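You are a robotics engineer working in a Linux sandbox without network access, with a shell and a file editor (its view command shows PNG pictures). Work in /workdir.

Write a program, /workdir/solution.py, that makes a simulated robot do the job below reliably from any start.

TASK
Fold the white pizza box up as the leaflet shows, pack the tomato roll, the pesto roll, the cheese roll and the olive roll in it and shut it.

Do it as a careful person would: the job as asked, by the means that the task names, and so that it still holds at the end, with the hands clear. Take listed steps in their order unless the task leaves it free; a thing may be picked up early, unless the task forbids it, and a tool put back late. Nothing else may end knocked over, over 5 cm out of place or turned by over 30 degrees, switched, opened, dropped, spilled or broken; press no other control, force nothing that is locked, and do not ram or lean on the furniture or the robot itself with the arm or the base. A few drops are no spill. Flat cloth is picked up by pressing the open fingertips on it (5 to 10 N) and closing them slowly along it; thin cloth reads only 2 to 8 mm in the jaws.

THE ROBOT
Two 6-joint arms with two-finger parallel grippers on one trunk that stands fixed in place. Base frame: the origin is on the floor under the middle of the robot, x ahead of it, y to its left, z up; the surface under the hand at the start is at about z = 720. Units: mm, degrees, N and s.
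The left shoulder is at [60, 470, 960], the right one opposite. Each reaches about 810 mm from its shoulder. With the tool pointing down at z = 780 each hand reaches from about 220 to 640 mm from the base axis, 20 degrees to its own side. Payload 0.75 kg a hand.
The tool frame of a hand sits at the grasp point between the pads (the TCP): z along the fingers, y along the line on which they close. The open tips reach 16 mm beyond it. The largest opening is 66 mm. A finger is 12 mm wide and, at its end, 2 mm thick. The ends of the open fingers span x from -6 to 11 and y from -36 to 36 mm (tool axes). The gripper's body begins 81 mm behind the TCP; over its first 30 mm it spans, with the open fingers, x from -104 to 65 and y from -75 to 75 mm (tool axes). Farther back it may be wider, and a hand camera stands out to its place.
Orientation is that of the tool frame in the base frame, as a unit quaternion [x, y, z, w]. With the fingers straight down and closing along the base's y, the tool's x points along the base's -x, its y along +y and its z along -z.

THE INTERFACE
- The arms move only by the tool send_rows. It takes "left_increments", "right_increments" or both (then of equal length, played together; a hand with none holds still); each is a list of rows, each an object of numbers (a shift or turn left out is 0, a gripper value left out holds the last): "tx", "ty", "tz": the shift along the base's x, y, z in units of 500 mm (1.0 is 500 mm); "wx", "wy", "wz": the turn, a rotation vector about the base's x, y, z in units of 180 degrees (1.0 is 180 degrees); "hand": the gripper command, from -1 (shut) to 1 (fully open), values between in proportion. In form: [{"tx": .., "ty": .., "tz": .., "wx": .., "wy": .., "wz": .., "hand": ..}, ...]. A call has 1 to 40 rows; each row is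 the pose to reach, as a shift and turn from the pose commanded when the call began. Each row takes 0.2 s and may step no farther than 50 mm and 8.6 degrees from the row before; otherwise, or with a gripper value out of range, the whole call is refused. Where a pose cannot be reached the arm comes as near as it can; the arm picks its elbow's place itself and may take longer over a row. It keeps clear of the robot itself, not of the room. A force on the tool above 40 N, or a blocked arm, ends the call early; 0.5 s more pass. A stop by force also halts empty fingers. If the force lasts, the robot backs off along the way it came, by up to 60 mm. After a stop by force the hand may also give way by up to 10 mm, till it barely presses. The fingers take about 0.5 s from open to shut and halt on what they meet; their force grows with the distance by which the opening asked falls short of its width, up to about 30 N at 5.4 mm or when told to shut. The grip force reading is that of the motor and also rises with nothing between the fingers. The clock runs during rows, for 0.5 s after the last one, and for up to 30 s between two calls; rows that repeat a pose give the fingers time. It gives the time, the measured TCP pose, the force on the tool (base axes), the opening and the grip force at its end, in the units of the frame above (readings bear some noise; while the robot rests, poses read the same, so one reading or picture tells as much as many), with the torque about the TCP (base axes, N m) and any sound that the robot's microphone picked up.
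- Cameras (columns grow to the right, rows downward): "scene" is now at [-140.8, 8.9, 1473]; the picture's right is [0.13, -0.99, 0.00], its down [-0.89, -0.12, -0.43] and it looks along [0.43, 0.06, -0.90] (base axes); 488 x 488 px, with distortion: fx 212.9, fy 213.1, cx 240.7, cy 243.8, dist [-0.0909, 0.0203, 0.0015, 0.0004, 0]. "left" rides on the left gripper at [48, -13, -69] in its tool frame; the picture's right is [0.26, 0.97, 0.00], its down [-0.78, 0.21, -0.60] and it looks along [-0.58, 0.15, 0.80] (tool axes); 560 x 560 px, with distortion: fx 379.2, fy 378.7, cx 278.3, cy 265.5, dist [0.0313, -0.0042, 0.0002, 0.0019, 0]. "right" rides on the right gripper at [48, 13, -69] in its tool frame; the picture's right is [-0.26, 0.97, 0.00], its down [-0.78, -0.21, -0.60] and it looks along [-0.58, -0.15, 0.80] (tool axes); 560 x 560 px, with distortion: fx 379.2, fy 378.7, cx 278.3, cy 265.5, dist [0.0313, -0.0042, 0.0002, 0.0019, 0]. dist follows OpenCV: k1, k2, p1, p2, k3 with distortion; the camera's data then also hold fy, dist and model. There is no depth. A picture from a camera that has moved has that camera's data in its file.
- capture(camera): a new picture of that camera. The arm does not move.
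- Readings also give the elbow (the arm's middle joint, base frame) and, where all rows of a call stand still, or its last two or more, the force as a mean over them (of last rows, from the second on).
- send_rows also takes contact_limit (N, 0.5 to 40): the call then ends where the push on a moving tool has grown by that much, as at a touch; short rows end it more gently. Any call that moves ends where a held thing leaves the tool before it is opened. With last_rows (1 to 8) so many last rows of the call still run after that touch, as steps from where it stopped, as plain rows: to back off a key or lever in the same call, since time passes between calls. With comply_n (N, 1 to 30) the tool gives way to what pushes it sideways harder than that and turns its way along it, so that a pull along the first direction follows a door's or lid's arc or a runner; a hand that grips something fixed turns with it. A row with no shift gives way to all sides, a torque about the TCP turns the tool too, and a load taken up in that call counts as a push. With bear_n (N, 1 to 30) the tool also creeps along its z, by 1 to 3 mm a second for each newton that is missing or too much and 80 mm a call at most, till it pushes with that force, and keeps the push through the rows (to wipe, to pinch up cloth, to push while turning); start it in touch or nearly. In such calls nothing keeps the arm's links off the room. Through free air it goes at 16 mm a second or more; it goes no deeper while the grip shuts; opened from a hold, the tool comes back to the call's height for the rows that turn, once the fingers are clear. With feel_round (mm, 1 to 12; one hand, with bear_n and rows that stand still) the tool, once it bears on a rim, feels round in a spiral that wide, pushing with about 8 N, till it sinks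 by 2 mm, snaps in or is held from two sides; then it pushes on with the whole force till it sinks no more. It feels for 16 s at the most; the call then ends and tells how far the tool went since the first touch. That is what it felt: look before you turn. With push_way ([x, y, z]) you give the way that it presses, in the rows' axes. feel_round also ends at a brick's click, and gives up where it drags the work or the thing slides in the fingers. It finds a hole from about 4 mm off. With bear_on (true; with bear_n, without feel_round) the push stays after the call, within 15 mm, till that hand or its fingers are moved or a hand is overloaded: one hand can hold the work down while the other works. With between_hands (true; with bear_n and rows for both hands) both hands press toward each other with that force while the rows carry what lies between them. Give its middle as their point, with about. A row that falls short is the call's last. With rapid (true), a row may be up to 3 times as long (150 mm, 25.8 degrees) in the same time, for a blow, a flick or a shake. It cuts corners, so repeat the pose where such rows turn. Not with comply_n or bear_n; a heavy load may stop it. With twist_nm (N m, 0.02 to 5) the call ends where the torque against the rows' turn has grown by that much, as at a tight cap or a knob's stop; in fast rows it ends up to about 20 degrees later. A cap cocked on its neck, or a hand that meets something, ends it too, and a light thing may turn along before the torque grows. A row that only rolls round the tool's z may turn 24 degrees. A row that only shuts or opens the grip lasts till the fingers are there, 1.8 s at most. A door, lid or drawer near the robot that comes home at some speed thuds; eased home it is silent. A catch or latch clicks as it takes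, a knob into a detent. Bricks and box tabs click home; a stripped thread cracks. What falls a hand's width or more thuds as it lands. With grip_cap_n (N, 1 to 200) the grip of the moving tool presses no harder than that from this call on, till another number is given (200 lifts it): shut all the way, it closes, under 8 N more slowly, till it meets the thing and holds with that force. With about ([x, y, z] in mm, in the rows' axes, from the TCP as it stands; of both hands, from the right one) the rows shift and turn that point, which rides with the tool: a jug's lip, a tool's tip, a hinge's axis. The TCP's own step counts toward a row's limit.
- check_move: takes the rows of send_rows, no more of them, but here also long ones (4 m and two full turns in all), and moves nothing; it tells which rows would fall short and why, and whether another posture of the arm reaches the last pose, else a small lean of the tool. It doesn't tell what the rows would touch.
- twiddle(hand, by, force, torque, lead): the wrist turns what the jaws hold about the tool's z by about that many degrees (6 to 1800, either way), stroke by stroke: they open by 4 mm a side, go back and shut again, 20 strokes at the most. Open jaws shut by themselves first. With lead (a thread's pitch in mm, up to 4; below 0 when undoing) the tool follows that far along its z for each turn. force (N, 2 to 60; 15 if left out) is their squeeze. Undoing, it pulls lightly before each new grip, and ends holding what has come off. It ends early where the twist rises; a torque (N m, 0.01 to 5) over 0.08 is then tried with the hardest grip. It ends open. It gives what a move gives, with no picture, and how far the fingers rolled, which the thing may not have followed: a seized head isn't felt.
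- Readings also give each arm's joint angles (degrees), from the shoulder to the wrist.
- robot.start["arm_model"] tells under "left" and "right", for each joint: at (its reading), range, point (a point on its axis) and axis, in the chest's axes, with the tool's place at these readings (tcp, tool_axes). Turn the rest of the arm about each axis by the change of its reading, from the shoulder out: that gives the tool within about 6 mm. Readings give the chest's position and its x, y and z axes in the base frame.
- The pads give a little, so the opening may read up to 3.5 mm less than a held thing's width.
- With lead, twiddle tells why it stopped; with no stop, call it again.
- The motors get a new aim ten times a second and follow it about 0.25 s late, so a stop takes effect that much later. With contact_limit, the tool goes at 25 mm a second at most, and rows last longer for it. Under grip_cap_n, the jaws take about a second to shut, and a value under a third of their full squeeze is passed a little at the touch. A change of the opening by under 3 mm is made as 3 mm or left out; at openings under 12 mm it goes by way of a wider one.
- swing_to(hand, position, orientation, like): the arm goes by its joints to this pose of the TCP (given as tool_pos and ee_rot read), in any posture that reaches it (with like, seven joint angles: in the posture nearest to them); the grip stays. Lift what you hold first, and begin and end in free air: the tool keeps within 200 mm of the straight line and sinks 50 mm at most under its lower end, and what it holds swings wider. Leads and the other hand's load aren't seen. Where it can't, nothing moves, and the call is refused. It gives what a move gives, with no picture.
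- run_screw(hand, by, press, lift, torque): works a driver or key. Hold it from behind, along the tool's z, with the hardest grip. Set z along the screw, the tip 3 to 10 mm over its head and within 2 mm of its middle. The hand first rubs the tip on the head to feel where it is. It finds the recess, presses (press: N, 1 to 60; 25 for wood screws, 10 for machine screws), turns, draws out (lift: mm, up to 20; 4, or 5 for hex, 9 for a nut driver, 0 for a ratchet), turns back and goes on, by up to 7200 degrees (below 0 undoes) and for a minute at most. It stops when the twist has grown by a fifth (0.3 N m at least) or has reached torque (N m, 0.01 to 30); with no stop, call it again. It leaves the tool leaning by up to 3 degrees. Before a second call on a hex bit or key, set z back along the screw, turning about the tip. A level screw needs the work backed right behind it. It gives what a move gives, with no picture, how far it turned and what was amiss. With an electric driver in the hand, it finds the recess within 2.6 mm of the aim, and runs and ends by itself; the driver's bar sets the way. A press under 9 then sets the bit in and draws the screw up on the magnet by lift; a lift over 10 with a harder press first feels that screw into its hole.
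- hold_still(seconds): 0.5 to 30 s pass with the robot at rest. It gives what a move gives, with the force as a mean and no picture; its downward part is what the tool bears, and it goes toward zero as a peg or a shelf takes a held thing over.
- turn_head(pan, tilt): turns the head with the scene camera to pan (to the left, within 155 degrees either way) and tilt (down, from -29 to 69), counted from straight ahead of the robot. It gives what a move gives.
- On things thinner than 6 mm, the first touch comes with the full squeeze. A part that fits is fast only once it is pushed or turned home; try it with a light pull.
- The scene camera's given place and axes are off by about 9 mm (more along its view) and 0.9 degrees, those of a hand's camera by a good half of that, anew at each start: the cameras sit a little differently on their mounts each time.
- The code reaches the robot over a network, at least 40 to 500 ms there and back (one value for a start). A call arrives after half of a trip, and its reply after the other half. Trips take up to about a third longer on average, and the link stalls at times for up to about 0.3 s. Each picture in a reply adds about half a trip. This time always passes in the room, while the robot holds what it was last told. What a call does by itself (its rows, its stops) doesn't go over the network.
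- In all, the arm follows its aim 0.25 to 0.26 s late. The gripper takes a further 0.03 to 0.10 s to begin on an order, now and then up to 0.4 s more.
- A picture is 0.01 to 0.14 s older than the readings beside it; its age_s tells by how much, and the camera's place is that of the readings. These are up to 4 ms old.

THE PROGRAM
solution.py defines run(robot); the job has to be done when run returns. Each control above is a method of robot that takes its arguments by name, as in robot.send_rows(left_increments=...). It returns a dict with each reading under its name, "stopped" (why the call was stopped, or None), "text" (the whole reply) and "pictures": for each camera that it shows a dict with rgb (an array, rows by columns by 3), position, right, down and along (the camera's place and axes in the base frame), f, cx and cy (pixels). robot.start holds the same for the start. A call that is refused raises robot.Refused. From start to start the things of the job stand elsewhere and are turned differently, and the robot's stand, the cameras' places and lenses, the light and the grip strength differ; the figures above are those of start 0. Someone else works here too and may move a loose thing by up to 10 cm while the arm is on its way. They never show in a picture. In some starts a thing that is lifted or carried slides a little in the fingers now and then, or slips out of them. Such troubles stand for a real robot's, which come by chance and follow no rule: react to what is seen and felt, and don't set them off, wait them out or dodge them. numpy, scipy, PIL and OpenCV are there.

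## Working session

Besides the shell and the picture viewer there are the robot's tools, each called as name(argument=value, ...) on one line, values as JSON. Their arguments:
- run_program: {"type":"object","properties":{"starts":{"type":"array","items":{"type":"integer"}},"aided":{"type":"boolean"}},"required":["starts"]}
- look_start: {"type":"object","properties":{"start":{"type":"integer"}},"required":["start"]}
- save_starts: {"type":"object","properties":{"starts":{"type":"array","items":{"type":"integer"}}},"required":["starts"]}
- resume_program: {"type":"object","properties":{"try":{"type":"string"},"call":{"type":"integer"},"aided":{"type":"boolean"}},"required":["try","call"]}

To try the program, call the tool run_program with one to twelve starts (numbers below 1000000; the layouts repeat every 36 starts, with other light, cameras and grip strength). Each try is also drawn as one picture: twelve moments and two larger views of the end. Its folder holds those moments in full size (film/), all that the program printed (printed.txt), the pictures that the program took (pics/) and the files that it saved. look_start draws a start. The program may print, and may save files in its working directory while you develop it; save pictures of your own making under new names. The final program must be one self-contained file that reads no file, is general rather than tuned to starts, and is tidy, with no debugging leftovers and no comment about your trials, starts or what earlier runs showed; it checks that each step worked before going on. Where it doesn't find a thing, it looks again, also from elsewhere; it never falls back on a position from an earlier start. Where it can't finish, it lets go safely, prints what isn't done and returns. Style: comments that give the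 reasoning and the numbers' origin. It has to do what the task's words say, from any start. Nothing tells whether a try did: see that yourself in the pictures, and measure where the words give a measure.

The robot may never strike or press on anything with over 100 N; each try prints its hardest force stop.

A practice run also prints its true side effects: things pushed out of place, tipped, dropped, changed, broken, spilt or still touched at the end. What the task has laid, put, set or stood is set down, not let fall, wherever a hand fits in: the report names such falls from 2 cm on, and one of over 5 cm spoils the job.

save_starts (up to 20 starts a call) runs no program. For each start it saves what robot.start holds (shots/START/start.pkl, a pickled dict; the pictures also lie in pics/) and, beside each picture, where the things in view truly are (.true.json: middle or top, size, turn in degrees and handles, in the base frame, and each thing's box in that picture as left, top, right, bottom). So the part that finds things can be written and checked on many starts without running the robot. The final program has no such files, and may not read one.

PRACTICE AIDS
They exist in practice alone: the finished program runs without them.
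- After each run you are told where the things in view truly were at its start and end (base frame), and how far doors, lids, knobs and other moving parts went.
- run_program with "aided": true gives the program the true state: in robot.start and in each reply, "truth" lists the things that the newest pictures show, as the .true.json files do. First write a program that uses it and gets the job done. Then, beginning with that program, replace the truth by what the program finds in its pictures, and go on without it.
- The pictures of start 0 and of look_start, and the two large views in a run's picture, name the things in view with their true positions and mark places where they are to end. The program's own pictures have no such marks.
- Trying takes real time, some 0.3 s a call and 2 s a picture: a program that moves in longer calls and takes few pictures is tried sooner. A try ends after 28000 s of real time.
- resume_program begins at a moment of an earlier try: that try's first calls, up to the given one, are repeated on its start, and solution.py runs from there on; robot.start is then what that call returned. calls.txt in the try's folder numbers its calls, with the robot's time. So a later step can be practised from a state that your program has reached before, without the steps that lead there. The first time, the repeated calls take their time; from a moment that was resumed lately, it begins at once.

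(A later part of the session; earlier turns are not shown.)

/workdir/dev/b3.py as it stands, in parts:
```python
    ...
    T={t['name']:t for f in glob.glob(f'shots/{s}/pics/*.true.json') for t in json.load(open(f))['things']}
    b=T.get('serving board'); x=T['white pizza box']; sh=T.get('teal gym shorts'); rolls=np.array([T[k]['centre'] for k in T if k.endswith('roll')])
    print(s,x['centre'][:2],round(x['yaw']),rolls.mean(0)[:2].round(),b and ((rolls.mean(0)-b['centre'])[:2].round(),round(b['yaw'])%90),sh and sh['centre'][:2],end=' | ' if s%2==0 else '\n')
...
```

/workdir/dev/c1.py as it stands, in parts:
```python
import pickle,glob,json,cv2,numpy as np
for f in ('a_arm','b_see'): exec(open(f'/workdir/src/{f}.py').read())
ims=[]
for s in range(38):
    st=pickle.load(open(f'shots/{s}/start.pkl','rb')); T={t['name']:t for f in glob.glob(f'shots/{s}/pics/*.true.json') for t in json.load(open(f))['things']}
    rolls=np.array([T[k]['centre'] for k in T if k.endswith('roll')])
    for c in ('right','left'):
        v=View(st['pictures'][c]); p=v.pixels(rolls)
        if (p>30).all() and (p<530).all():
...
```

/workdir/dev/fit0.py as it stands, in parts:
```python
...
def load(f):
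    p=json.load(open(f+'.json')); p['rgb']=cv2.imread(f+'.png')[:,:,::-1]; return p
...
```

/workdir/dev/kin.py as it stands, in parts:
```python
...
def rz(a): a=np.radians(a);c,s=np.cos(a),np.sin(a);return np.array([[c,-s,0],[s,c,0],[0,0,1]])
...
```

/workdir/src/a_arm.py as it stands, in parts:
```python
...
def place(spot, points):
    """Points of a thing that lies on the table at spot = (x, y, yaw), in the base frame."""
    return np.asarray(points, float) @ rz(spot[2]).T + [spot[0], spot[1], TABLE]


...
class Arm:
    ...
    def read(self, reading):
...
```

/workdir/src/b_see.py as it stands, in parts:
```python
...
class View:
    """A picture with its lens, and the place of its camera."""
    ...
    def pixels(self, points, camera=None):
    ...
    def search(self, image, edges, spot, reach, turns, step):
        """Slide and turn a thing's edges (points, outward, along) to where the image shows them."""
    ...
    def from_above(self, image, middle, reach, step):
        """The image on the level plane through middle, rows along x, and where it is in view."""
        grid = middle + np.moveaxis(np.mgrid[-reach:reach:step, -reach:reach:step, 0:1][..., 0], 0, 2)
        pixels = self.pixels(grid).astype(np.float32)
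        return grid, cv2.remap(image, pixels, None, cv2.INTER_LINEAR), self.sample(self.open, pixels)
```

View /workdir/v/a.png

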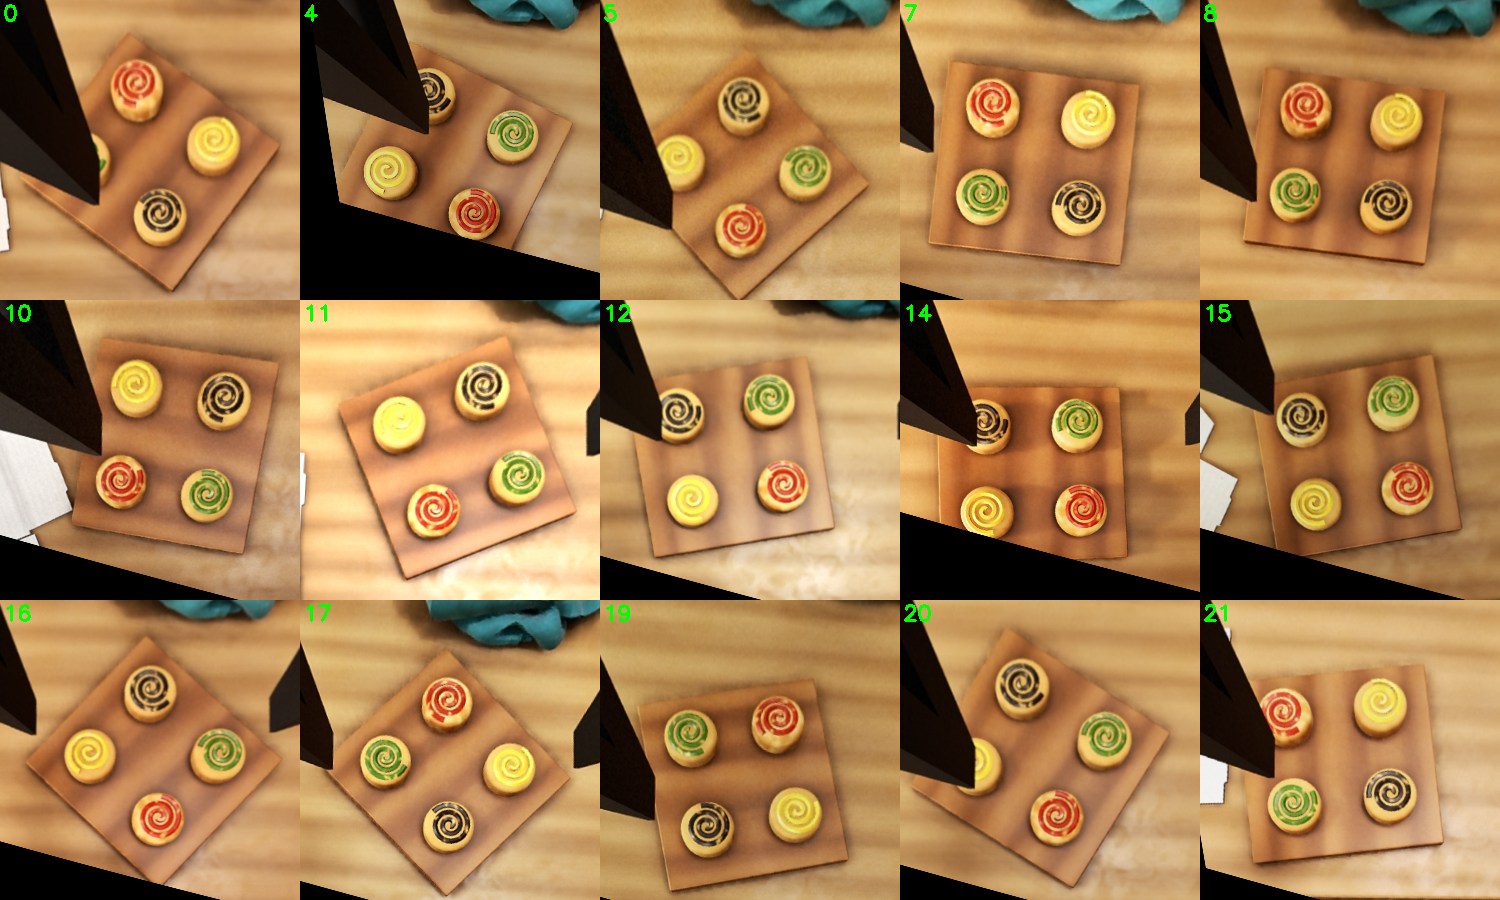

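```bash
cd /workdir && cat > src/c_food.py <<'E'


# ----------------------------------------------------------------------- the board and rolls

BOARD = np.array([95.0, 95.0, 12.0])  # half its sides, and its height
ROLL_RADIUS, ROLL_HEIGHT = 26.5, 20.0
ROLLS = ('tomato', 'pesto', 'cheese', 'olive')


def board_edges(spot):
    """Points along the board's rim, with the ways outward and along."""
    rim = np.array([[BOARD[0], t, BOARD[2] / 2, 1, 0, 0, 0, 1, 0] for t in range(-88, 89, 8)], float)
    rim = np.vstack([(rim.reshape(-1, 3) @ rz(k).T).reshape(-1, 9) for k in range(0, 360, 90)])
    return place(spot, rim[:, :3]), rim[:, 3:6] @ rz(spot[2]).T, rim[:, 6:] @ rz(spot[2]).T


def find_board(view, near, reach):
    """The spot of the board, which is square enough for its yaw to count within 90 degrees."""
    spot = np.array([*near[:2], 0.0])
    score, spot = view.search(view.reddish, board_edges(spot), spot, reach, range(-45, 45, 5), 8)
    _, spot = view.search(view.reddish, board_edges(spot), spot, 9, range(-4, 5), 1.5)
    return spot if score > 0.3 else None


def find_rolls(view, middle, reach):
    """The rolls whose tops are level with middle: (the middle of the top, the filling's name)."""
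    grid, rgb, clear = view.from_above(view.rgb, middle, reach, 1.0)
    # On a spiral all edges face its middle. Doubled angles make dark and light edges alike.
    smooth = cv2.GaussianBlur(np.log(rgb + 20), (0, 0), 0.8)
    slope = np.gradient(smooth, axis=0) + 1j * np.gradient(smooth, axis=1)
    facing = (slope ** 2).sum(2) / ((abs(slope) ** 2).sum(2) + 0.04 ** 2) * clear
    x, y = np.mgrid[-27:28, -27:28]
    radius = np.hypot(x, y)
    ring = (radius > 3) & (radius < ROLL_RADIUS)
    kernel = np.exp(2j * np.arctan2(y, x)) * ring / ring.sum()
    score = sum(cv2.filter2D(part(facing), -1, part(kernel), borderType=cv2.BORDER_CONSTANT)
                for part in (np.real, np.imag))
    rolls = []
    while score.max() > 0.17:
        top = grid[np.unravel_index(score.argmax(), score.shape)]
        distance = np.linalg.norm(grid - top, axis=2)
        rolls.append((top, score.max(), rgb[distance < 19]))
        score[distance < 45] = 0
    return rolls
E
cat > dev/c2.py <<'E'
import pickle,glob,json,time
for f in ('a_arm','b_see','c_food'): exec(open(f'/workdir/src/{f}.py').read().replace('> 0.17','> 0.08'))
np.set_printoptions(precision=2,suppress=True,linewidth=200)
F={}
for s in range(38):
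    st=pickle.load(open(f'shots/{s}/start.pkl','rb')); T={t['name']:t for f in glob.glob(f'shots/{s}/pics/*.true.json') for t in json.load(open(f))['things']}
    names=[k for k in T if k.endswith('roll')]; rolls=np.array([T[k]['centre'] for k in names])
    for c in ('right',):
        v=View(st['pictures'][c]); p=v.pixels(rolls)
        if (p>30).all() and (p<530).all():
            t0=time.time(); R=find_rolls(v,rolls.mean(0)+[0,0,10],200); b=find_board(v,rolls.mean(0),60); out=[]
            for top,sc,px in R:
                d=np.linalg.norm(rolls[:,:2]-top[:2],axis=1); n=names[d.argmin()][:2] if d.min()<40 else '--'; out.append(f'{n}{sc:.2f}')
                r,g,bl=px.T; F.setdefault(n,[]).append([np.percentile(g/r,15),np.percentile(g/r,85),np.percentile(r,15)/np.percentile(r,90)])
            loc=[((top[:2]-b[:2])@rz(b[2])[:2,:2]).round().tolist() for top,sc,_ in R[:4]] if b is not None else None
            print(s,*out,b,loc,round(time.time()-t0,1))
for n in F: print(n,np.min(F[n],0),np.median(F[n],0),np.max(F[n],0))
print(T.get('serving board'))
E
python3 dev/c2.py
```

```text
0 ol0.56 to0.55 ch0.52 --0.24 --0.22 --0.20 pe0.19 --0.17 --0.17 --0.17 --0.16 --0.16 --0.15 --0.15 --0.13 --0.12 --0.11 --0.10 --0.10 --0.09 --0.09 --0.09 --0.08 [472.5  -15.75 -36.  ] [[-42.0, -41.0], [49.0, 54.0], [51.0, -42.0], [-83.0, -83.0]] 0.2
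4 ch0.67 to0.64 pe0.64 ol0.23 --0.18 --0.14 --0.13 --0.13 --0.13 pe0.12 --0.12 --0.12 --0.10 --0.10 --0.09 --0.09 [454. -71. -26.] [[-47.0, 37.0], [-47.0, -57.0], [40.0, -59.0], [36.0, 23.0]] 0.1
5 to0.62 ol0.61 pe0.57 ch0.46 --0.22 --0.18 --0.17 --0.15 --0.14 --0.14 --0.14 --0.13 --0.13 --0.13 --0.12 --0.11 --0.10 --0.10 --0.10 --0.09 --0.09 to0.09 --0.08 to0.08 [ 484.5 -132.    42. ] [[-45.0, 49.0], [47.0, -39.0], [-46.0, -39.0], [47.0, 46.0]] 0.1
7 pe0.66 to0.62 ch0.52 ol0.47 --0.22 --0.22 --0.19 --0.18 --0.17 --0.16 --0.15 --0.14 --0.14 --0.12 --0.11 --0.10 --0.10 --0.10 --0.10 --0.09 --0.09 --0.09 --0.09 --0.09 [ 461. -138.   -6.] [[-52.0, 58.0], [39.0, 58.0], [38.0, -39.0], [-55.0, -41.0]] 0.2
8 pe0.66 to0.61 ch0.56 ol0.55 --0.20 --0.18 --0.18 --0.16 --0.15 --0.13 --0.13 --0.13 --0.12 --0.11 --0.10 --0.09 --0.08 [458.25 -90.5   -7.  ] [[-46.0, 53.0], [40.0, 52.0], [40.0, -39.0], [-48.0, -40.0]] 0.1
10 to0.63 pe0.63 ch0.58 ol0.48 --0.19 --0.16 --0.16 pe0.16 ol0.15 --0.14 --0.13 --0.13 --0.12 --0.12 ch0.12 --0.11 to0.10 --0.10 --0.09 --0.09 --0.08 --0.08 [ 429.  -169.5  -11. ] [[-64.0, 46.0], [-61.0, -42.0], [33.0, 48.0], [40.0, -41.0]] 0.2
11 ol0.63 pe0.61 to0.61 ch0.42 --0.24 --0.22 --0.17 --0.15 --0.15 --0.14 --0.14 --0.13 --0.13 --0.12 --0.12 --0.12 --0.12 --0.11 --0.11 --0.11 --0.11 --0.10 --0.10 --0.10 --0.09 --0.09 --0.09 --0.09 --0.09 [ 428. -144.   22.] [[38.0, -49.0], [-58.0, -48.0], [-57.0, 43.0], [37.0, 42.0]] 0.2
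12 pe0.64 ch0.64 to0.63 ol0.54 --0.21 --0.19 to0.18 --0.17 --0.17 --0.16 --0.16 --0.13 --0.12 --0.12 ol0.10 --0.09 --0.09 --0.09 --0.09 --0.09 [462.75 -16.5    9.  ] [[40.0, -40.0], [-47.0, 51.0], [-47.0, -42.0], [42.0, 52.0]] 0.2
14 ch0.69 pe0.61 to0.61 ol0.29 --0.25 --0.21 --0.20 --0.16 --0.15 --0.14 --0.14 --0.14 --0.11 --0.10 --0.10 --0.09 --0.09 to0.08 --0.08 [ 436. -122.    3.] [[-41.0, 54.0], [43.0, -43.0], [-43.0, -44.0], [47.0, 49.0]] 0.2
15 ch0.70 to0.59 ol0.58 pe0.58 --0.25 --0.25 --0.18 --0.18 --0.18 --0.16 --0.15 --0.13 --0.13 --0.12 --0.11 --0.11 --0.10 --0.09 --0.09 --0.08 [ 402.5  -149.25   10.  ] [[-46.0, 56.0], [-45.0, -38.0], [41.0, 55.0], [44.0, -41.0]] 0.1
16 ch0.65 to0.63 ol0.63 pe0.60 --0.23 --0.20 --0.16 --0.16 --0.16 --0.15 --0.15 --0.15 --0.14 --0.13 --0.13 --0.13 --0.11 --0.11 --0.11 --0.11 --0.10 --0.10 --0.10 --0.10 --0.09 --0.09 --0.09 --0.08 [ 452.5 -216.5  -43. ] [[-44.0, 40.0], [-44.0, -54.0], [45.0, 39.0], [45.0, -56.0]] 0.2
17 pe0.65 to0.61 ch0.59 ol0.42 ch0.21 --0.21 --0.17 --0.17 --0.16 --0.15 --0.15 --0.14 --0.13 --0.12 --0.12 --0.12 --0.11 --0.10 --0.10 --0.10 --0.10 --0.09 --0.09 --0.09 --0.08 --0.08 --0.08 [ 449.   -126.75  -46.  ] [[-44.0, 50.0], [41.0, 47.0], [41.0, -43.0], [-46.0, -43.0]] 0.2
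19 pe0.63 ch0.62 to0.59 ol0.39 ch0.20 --0.19 --0.18 --0.16 --0.15 --0.15 --0.14 --0.13 --0.13 --0.12 --0.12 --0.12 --0.11 --0.09 --0.09 --0.09 --0.09 [482. -46.  10.] [[42.0, 46.0], [-55.0, -44.0], [38.0, -43.0], [-62.0, 49.0]] 0.1
20 to0.61 pe0.60 ol0.59 ch0.30 --0.23 --0.20 --0.16 pe0.14 --0.14 --0.13 to0.13 --0.12 --0.11 --0.11 --0.11 --0.11 --0.10 --0.09 --0.08 --0.08 --0.08 [478.5 -39.5 -32. ] [[-55.0, -62.0], [37.0, -63.0], [39.0, 38.0], [-52.0, 31.0]] 0.1
21 pe0.60 ch0.49 to0.48 ol0.43 --0.19 --0.17 --0.16 --0.16 --0.15 --0.14 --0.13 --0.12 --0.11 --0.10 --0.09 pe0.09 --0.09 --0.09 --0.08 [471. -13.   6.] [[-44.0, 57.0], [46.0, -40.0], [47.0, 55.0], [-45.0, -42.0]] 0.1
22 pe0.65 to0.62 ch0.52 ol0.47 --0.18 --0.17 --0.16 to0.15 --0.15 ol0.14 --0.14 --0.14 --0.13 --0.13 --0.11 --0.11 --0.11 --0.10 pe0.10 --0.10 --0.09 --0.09 --0.08 --0.08 [393.75 -90.5   40.  ] [[-43.0, 53.0], [45.0, 54.0], [44.0, -39.0], [-44.0, -40.0]] 0.1
23 ch0.66 pe0.64 to0.59 ol0.41 --0.25 --0.24 ch0.20 --0.19 ch0.18 ol0.15 --0.14 --0.14 --0.14 --0.12 --0.11 --0.11 --0.11 --0.10 --0.10 to0.10 --0.10 --0.09 --0.09 [ 425.75 -188.5   -33.  ] [[-53.0, -43.0], [44.0, 52.0], [49.0, -41.0], [-57.0, 46.0]] 0.2
24 ch0.70 pe0.60 to0.60 ol0.45 --0.20 --0.18 --0.17 --0.17 --0.15 --0.14 --0.13 --0.11 --0.11 --0.11 --0.10 --0.10 --0.10 --0.10 --0.09 --0.09 --0.09 --0.09 [ 453.5 -178.     6. ] [[-48.0, 54.0], [43.0, -38.0], [-47.0, -39.0], [40.0, 56.0]] 0.2
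25 pe0.62 ol0.57 ch0.43 to0.24 --0.21 --0.20 --0.16 --0.16 --0.15 --0.15 --0.14 --0.14 --0.14 --0.13 --0.13 --0.12 --0.12 --0.11 --0.10 --0.10 --0.10 --0.09 --0.09 --0.09 --0.08 [ 476.25 -114.5    14.  ] [[-45.0, 62.0], [-46.0, -33.0], [44.0, -34.0], [45.0, 55.0]] 0.1
26 ch0.67 pe0.63 to0.61 ol0.24 --0.20 --0.18 --0.16 --0.15 --0.15 --0.15 --0.14 --0.14 --0.13 --0.09 --0.09 --0.09 ch0.08 --0.08 [460.75   1.75 -15.  ] [[-43.0, -44.0], [51.0, 42.0], [49.0, -45.0], [-46.0, 37.0]] 0.1
27 pe0.64 ch0.63 ol0.44 to0.44 --0.16 pe0.15 ch0.15 --0.13 to0.13 ol0.12 --0.12 --0.12 to0.11 --0.11 --0.10 --0.10 --0.09 [379.5  -98.75   5.  ] [[-57.0, -47.0], [39.0, 48.0], [39.0, -43.0], [-55.0, 45.0]] 0.1
28 pe0.62 to0.61 ol0.61 ch0.49 ol0.23 --0.21 --0.21 --0.20 pe0.19 --0.19 --0.17 --0.16 --0.15 --0.14 --0.13 --0.12 --0.12 --0.11 --0.11 --0.10 --0.10 --0.10 --0.09 --0.09 --0.08 --0.08 --0.08 --0.08 [ 429.75 -158.5   -37.  ] [[-58.0, -41.0], [-58.0, 51.0], [38.0, -44.0], [39.0, 48.0]] 0.1
29 pe0.63 ch0.62 to0.59 ol0.33 --0.22 --0.18 --0.15 --0.15 --0.15 --0.14 --0.13 --0.12 --0.12 --0.12 --0.11 --0.10 --0.10 --0.10 --0.10 to0.09 --0.09 --0.08 --0.08 [495.75 -98.75 -29.  ] [[-43.0, 55.0], [47.0, -42.0], [46.0, 53.0], [-43.0, -44.0]] 0.1
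33 ol0.66 pe0.62 to0.59 ch0.59 --0.22 --0.20 to0.18 --0.18 --0.14 --0.14 ch0.14 --0.13 --0.13 --0.12 --0.11 pe0.11 --0.11 --0.10 --0.10 --0.10 --0.10 --0.09 --0.08 --0.08 [ 510. -188.  -32.] [[-68.0, 43.0], [29.0, 45.0], [33.0, -44.0], [-65.0, -44.0]] 0.1
34 to0.61 ol0.57 pe0.54 --0.21 --0.20 ch0.19 --0.15 --0.14 --0.12 --0.12 --0.12 --0.10 --0.10 --0.10 --0.09 --0.08 --0.08 [517.75 -86.5  -49.  ] [[-43.0, -66.0], [40.0, 35.0], [47.0, -60.0], [-76.0, -108.0]] 0.1
36 to0.53 ch0.50 ol0.44 pe0.34 --0.24 --0.22 --0.16 --0.15 --0.14 --0.14 --0.13 --0.13 --0.13 --0.12 --0.10 --0.10 --0.09 --0.09 --0.09 [477.5  -24.25 -37.  ] [[36.0, 54.0], [40.0, -40.0], [-53.0, -41.0], [-50.0, 54.0]] 0.1
ol [0.38 0.64 0.12] [0.67 0.82 0.31] [0.79 0.91 0.84]
to [ nan  nan 0.12] [ nan  nan 0.79] [nan nan 0.9]
ch [0.44 0.65 0.09] [0.79 0.93 0.89] [0.98 1.   0.99]
-- [nan nan  0.] [ nan  nan 0.89] [nan nan  1.]
pe [0.43 0.67 0.11] [0.86 1.23 0.48] [0.96 1.4  0.88]
{'name': 'serving board', 'centre': [385.0, -211.0, 726.0], 'size': [190.0, 200.0, 12.0], 'yaw': -176.0, 'tilt': 0, 'foot_top_z': [720.0, 732.0]}/workdir/dev/c2.py:14: RuntimeWarning: invalid value encountered in divide
  r,g,bl=px.T; F.setdefault(n,[]).append([np.percentile(g/r,15),np.percentile(g/r,85),np.percentile(r,15)/np.percentile(r,90)])
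/workdir/dev/c2.py:14: RuntimeWarning: divide by zero encountered in divide
  r,g,bl=px.T; F.setdefault(n,[]).append([np.percentile(g/r,15),np.percentile(g/r,85),np.percentile(r,15)/np.percentile(r,90)])
```

```bash
cd /workdir && python3 - <<'E'
import glob,json,pickle
names=set()
for s in range(36):
    T={t['name']:t for f in glob.glob(f'shots/{s}/pics/*.true.json') for t in json.load(open(f))['things']}
    names|=set(T)
    for k,t in T.items():
        if 'leaf' in k or 'sheet' in k: print(s,k,t.get('centre'),t.get('yaw'),t.get('size'),end=' | ')
print([n for n in names if 'pizza' not in n])
L=pickle.load(open(glob.glob('runs/060*')[0]+'/log.pkl','rb'))
for n,k,kw,r in L:
    if k=='capture': print(r.keys(), r['text'][:300]); break
print(L[0][3].keys())
E
tail -5 runs/060*/calls.txt | cut -c1-150
```

```text
['teal gym shorts', 'cheese roll', 'serving board', 'tomato roll', 'olive roll', 'pesto roll']
dict_keys(['stopped', 'text', 'taken', 'truth', 'pictures']) taken
dict_keys(['stopped', 'text', 'clock', 'left_tool_pos', 'left_ee_rot', 'left_contact_force', 'left_wrist_torque', 'left_opening', 'left_grasp_force', 'left_joint angles', 'left_elbow', 'right_tool_pos', 'right_ee_rot', 'right_contact_force', 'right_wrist_torque', 'right_opening', 'right_grasp_force', 'right_joint angles', 'right_elbow', "right joints allow a turn about the tool's z of", 'chest position', 'chest axes', 'head pan, tilt', 'stops so far', 'truth', 'pictures'])
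422 962.7 s send_rows
423 973.5 s hold_still
424 976.4 s send_rows
425 980.3 s send_rows
426 980.6 s capture
```

```bash
cd /workdir && for r in 050 051 052 053; do echo "--$r"; tail -n 32 runs/$r*/printed.txt | cut -c1-130; done
```

```text
--050
264 open g18 S0 [[-102.0, 5.0], [-83.0, 5.0]] [16. 25. -9.] FW90 WT70 IW109 LS90 LFE0 76.0
265 wait g18 S0 [[-102.0, 5.0], [-83.0, 5.0]] [16. 25. -9.] FW90 WT70 IW108 LS90 LFE0 76.0
266 up g18 S0 [[-101.0, 75.0], [-83.0, 75.0]] [ 6.  8. -8.] FW90 WT70 IW108 LS90 LFE0 76.0
270 touch g60 S0 [[-95.0, 55.0], [-94.0, 55.0]] [-15. -18.   7.] FW90 WT70 IW108 LS90 LFE0 76.0
271 press5 g59 S0 [[-94.0, 54.0], [-94.0, 55.0]] [-15. -19.  15.] FW90 WT70 IW108 LS88 LFE0 76.0
272 press10 g59 S0 [[-94.0, 54.0], [-94.0, 55.0]] [ -8. -10.  18.] FW90 WT70 IW108 LS88 LFE0 76.0
273 press15 g59 S0 [[-94.0, 54.0], [-94.0, 55.0]] [ -9. -12.  22.] FW90 WT70 IW108 LS88 LFE0 76.0
274 press20 g59 S0 [[-94.0, 54.0], [-94.0, 55.0]] [ -8. -11.  25.] FW90 WT70 IW108 LS88 LFE0 76.0
275 free g60 S0 [[-91.0, 106.0], [-91.0, 106.0]] [-2. -2. -9.] FW90 WT70 IW108 LS88 LFE0 76.0
== st_press box [426.0, 76.0, 721.0] y0 t0 WT70 LBE88 IW108 FW90 RFE90 LS88 RS88
checkpoint 276
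--051
281 touch g59 S0 [[-88.0, 55.0], [-88.0, 55.0]] [15. 19. 15.] FW90 WT70 IW108 LS88 LFE0 76.0
282 press10 g59 S0 [[-88.0, 55.0], [-88.0, 55.0]] [ 9. 11. 20.] FW90 WT70 IW107 LS88 LFE0 76.0
283 press18 g59 S0 [[-88.0, 55.0], [-88.0, 55.0]] [ 5.  6. 22.] FW90 WT70 IW107 LS88 LFE0 76.0
285 dwell g59 S0 [[-88.0, 55.0], [-88.0, 55.0]] [ 5.  6. 22.] FW90 WT70 IW107 LS88 LFE0 76.0
286 free g60 S0 [[-86.0, 106.0], [-86.0, 106.0]] [-2. -2. -9.] FW90 WT70 IW107 LS88 LFE0 76.0
292 touch g59 S0 [[-84.0, 55.0], [-84.0, 55.0]] [-3. -3. 11.] FW90 WT70 IW107 LS88 LFE0 76.0
293 press10 g59 S0 [[-84.0, 55.0], [-84.0, 55.0]] [15. 20. 19.] FW90 WT70 IW107 LS88 LFE0 76.0
294 press18 g59 S0 [[-84.0, 54.0], [-84.0, 55.0]] [-3. -3. 22.] FW90 WT70 IW106 LS88 LFE0 76.0
296 dwell g59 S0 [[-84.0, 54.0], [-84.0, 55.0]] [-3. -3. 22.] FW90 WT70 IW106 LS88 LFE0 76.0
297 free g60 S0 [[-82.0, 108.0], [-82.0, 108.0]] [ 0. -1. -9.] FW90 WT70 IW106 LS88 LFE0 75.0
== st_press2 box [426.0, 75.0, 721.0] y0 t0 WT70 LBE88 IW106 FW90 LS88 RS88 RFE90
checkpoint 298
--052
264 cap10 g9 S12 [[-96.0, 3.0], [-87.0, 3.0]] [16. 26. -4.] FW90 WT71 IW109 LS90 LFE0 76.0
     89.9 70.9 109.2
265 cap6 g9 S7 [[-96.0, 3.0], [-87.0, 3.0]] [18. 27. -4.] FW90 WT71 IW109 LS90 LFE0 76.0
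     89.9 71.2 108.9
266 cap4 g9 S5 [[-96.0, 3.0], [-87.0, 3.0]] [ 7. 12. -3.] FW90 WT72 IW109 LS90 LFE0 76.0
     89.9 71.5 108.6
267 cap2.5 g9 S2 [[-96.0, 3.0], [-87.0, 3.0]] [ 2.  5. -3.] FW90 WT73 IW107 LS90 LFE0 76.0
     89.9 72.9 107.3
268 cap1.5 g9 S2 [[-96.0, 3.0], [-87.0, 3.0]] [ 2.  4. -2.] FW90 WT73 IW107 LS90 LFE0 76.0
     89.8 73.3 106.9
270 cap200 lean-3 g9 S22 [[-96.0, 3.0], [-88.0, 2.0]] [-15. -25.   9.] FW90 WT77 IW104 LS90 LFE0 76.0
     90.4 76.6 103.7
271 cap200 lean-6 g9 S22 [[-97.0, 3.0], [-88.0, 2.0]] [-16. -27.  11.] FW90 WT77 IW103 LS90 LFE0 76.0
     90.5 77.4 103.0
272 cap200 lean0 g8 S22 [[-97.0, 3.0], [-88.0, 3.0]] [17. 26. -7.] FW90 WT77 IW103 LS90 LFE0 76.0
     89.7 77.1 103.2
274 cap5 lean-3 g9 S6 [[-97.0, 3.0], [-88.0, 3.0]] [-17. -26.  11.] FW90 WT79 IW102 LS90 LFE0 76.0
     90.0 78.9 101.5
275 cap5 lean-6 g10 S5 [[-97.0, 4.0], [-87.0, 3.0]] [-17. -28.  11.] FW90 WT79 IW101 LS89 LFE0 76.0
     90.5 78.9 101.4
276 cap5 lean0 g9 S3 [[-97.0, 3.0], [-88.0, 3.0]] [16. 25. -6.] FW90 WT80 IW101 LS89 LFE0 76.0
     89.6 79.5 100.9
277 open g18 S0 [[-102.0, 3.0], [-84.0, 3.0]] [ 1.  2. -8.] FW90 WT80 IW100 LS89 LFE0 75.0
     89.5 79.5 99.6
278 up g18 S0 [[-103.0, 72.0], [-85.0, 72.0]] [-2. -2. -9.] FW90 WT80 IW100 LS89 LFE0 75.0
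     89.5 79.5 99.6
== st_ease box [426.0, 75.0, 721.0] y0 t0 WT80 IW100 FW90 LBE88 RFE90 LS89 RS89
checkpoint 279
--053
   284 ['heard: click, click']
284 touch g60 S0 [[-89.0, 54.0], [-88.0, 54.0]] [ -9. -13.  12.] FW90 WT81 IW98 LS89 LFE0 75.0
285 press10 g59 S0 [[-89.0, 53.0], [-88.0, 53.0]] [15. 18. 20.] FW90 WT86 IW94 LS89 LFE0 75.0
286 press18 g59 S0 [[-89.0, 53.0], [-88.0, 53.0]] [-1. -3. 22.] FW89 WT87 IW92 LS89 LFE0 75.0
287 free g60 S0 [[-88.0, 105.0], [-88.0, 106.0]] [-1. -2. -9.] FW89 WT87 IW92 LS89 LFE0 75.0
== st_seat box [426.0, 75.0, 722.0] y0 t0 LBE88 LS89 RS89 WT87 IW92 FW89 RFE90
checkpoint 289
296 close 0° g40.3 S7 [47.9, -0.3, 0.9] F[ 8. -7. 23.] [426.0, 78.0] 
298 t36 0° g31.9 S0 [33.7, -0.3, 22.7] F[10. 13. 24.] [426.0, 77.0] 
301 done 0° g43.7 S0 [44.1, 1.5, 98.5] F[ 2.  4. -9.] [426.0, 77.0] 
308 close 0° g40.3 S5 [45.9, -0.8, 1.2] F[  6. -12.  19.] [426.0, 78.0] 
310 t36 0° g32.3 S0 [32.5, -0.8, 23.0] F[11. 14. 22.] [426.0, 78.0] 
313 done 0° g44.1 S0 [45.0, 0.7, 99.9] F[ 3.  2. -9.] [426.0, 78.0] 
320 close 0° g39.5 S5 [46.8, -1.8, 0.8] F[ 8. -8. 19.] [426.0, 79.0] 
322 t36 0° g32.3 S0 [34.2, -1.8, 22.8] F[10. 15. 24.] [426.0, 79.0] 
325 done 0° g44.1 S0 [44.0, 0.5, 99.3] F[ 2.  2. -8.] [427.0, 79.0] 
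332 close 0° g39.9 S6 [46.7, -1.5, 1.0] F[ 8. -9. 20.] [427.0, 80.0] 
334 t36 0° g32.7 S0 [34.3, -1.8, 23.2] F[10. 13. 22.] [427.0, 80.0] 
337 done 0° g45.2 S0 [44.3, -0.4, 100.4] F[-1. -1. -8.] [427.0, 80.0] 
== st_flapnip box [426.0, 79.0, 721.0] y0 t0 IW92 FW89 WT87 LS89 RS89 RFE90 LBE88
checkpoint 342
345 under g0 [1. 6. 0.] [426, 79, 721] y0 t0 IW92 FW89 WT87 LS89 RS89 RFE90 LBE88
346 b10 g0 [-1. -1.  1.] [426, 79, 721] y0 t0 IW92 FW89 WT87 LS89 RS89 RFE90 LBE88
347 b38 g0 [ 0.  0. -0.] [426, 79, 721] y0 t0 IW92 FW89 WT87 LS89 RS89 RFE90 LBE88
348 b68 g0 [0. 0. 1.] [426, 79, 721] y0 t0 IW92 FW89 WT87 LS89 RS89 RFE90 LBE88
349 b92 g0 [-1.  1.  0.] [426, 79, 721] y0 t0 IW92 FW89 WT87 LS89 RS89 RFE90 LBE88
351 done g0 [0. 0. 2.] [426, 79, 721] y0 t0 IW92 FW89 WT87 LS89 RS89 RFE90 LBE88
== st_lift box [426.0, 78.0, 721.0] y0 t0 IW92 WT87 LS89 RS89 RFE90 LBE88 RBE89
checkpoint 354
```

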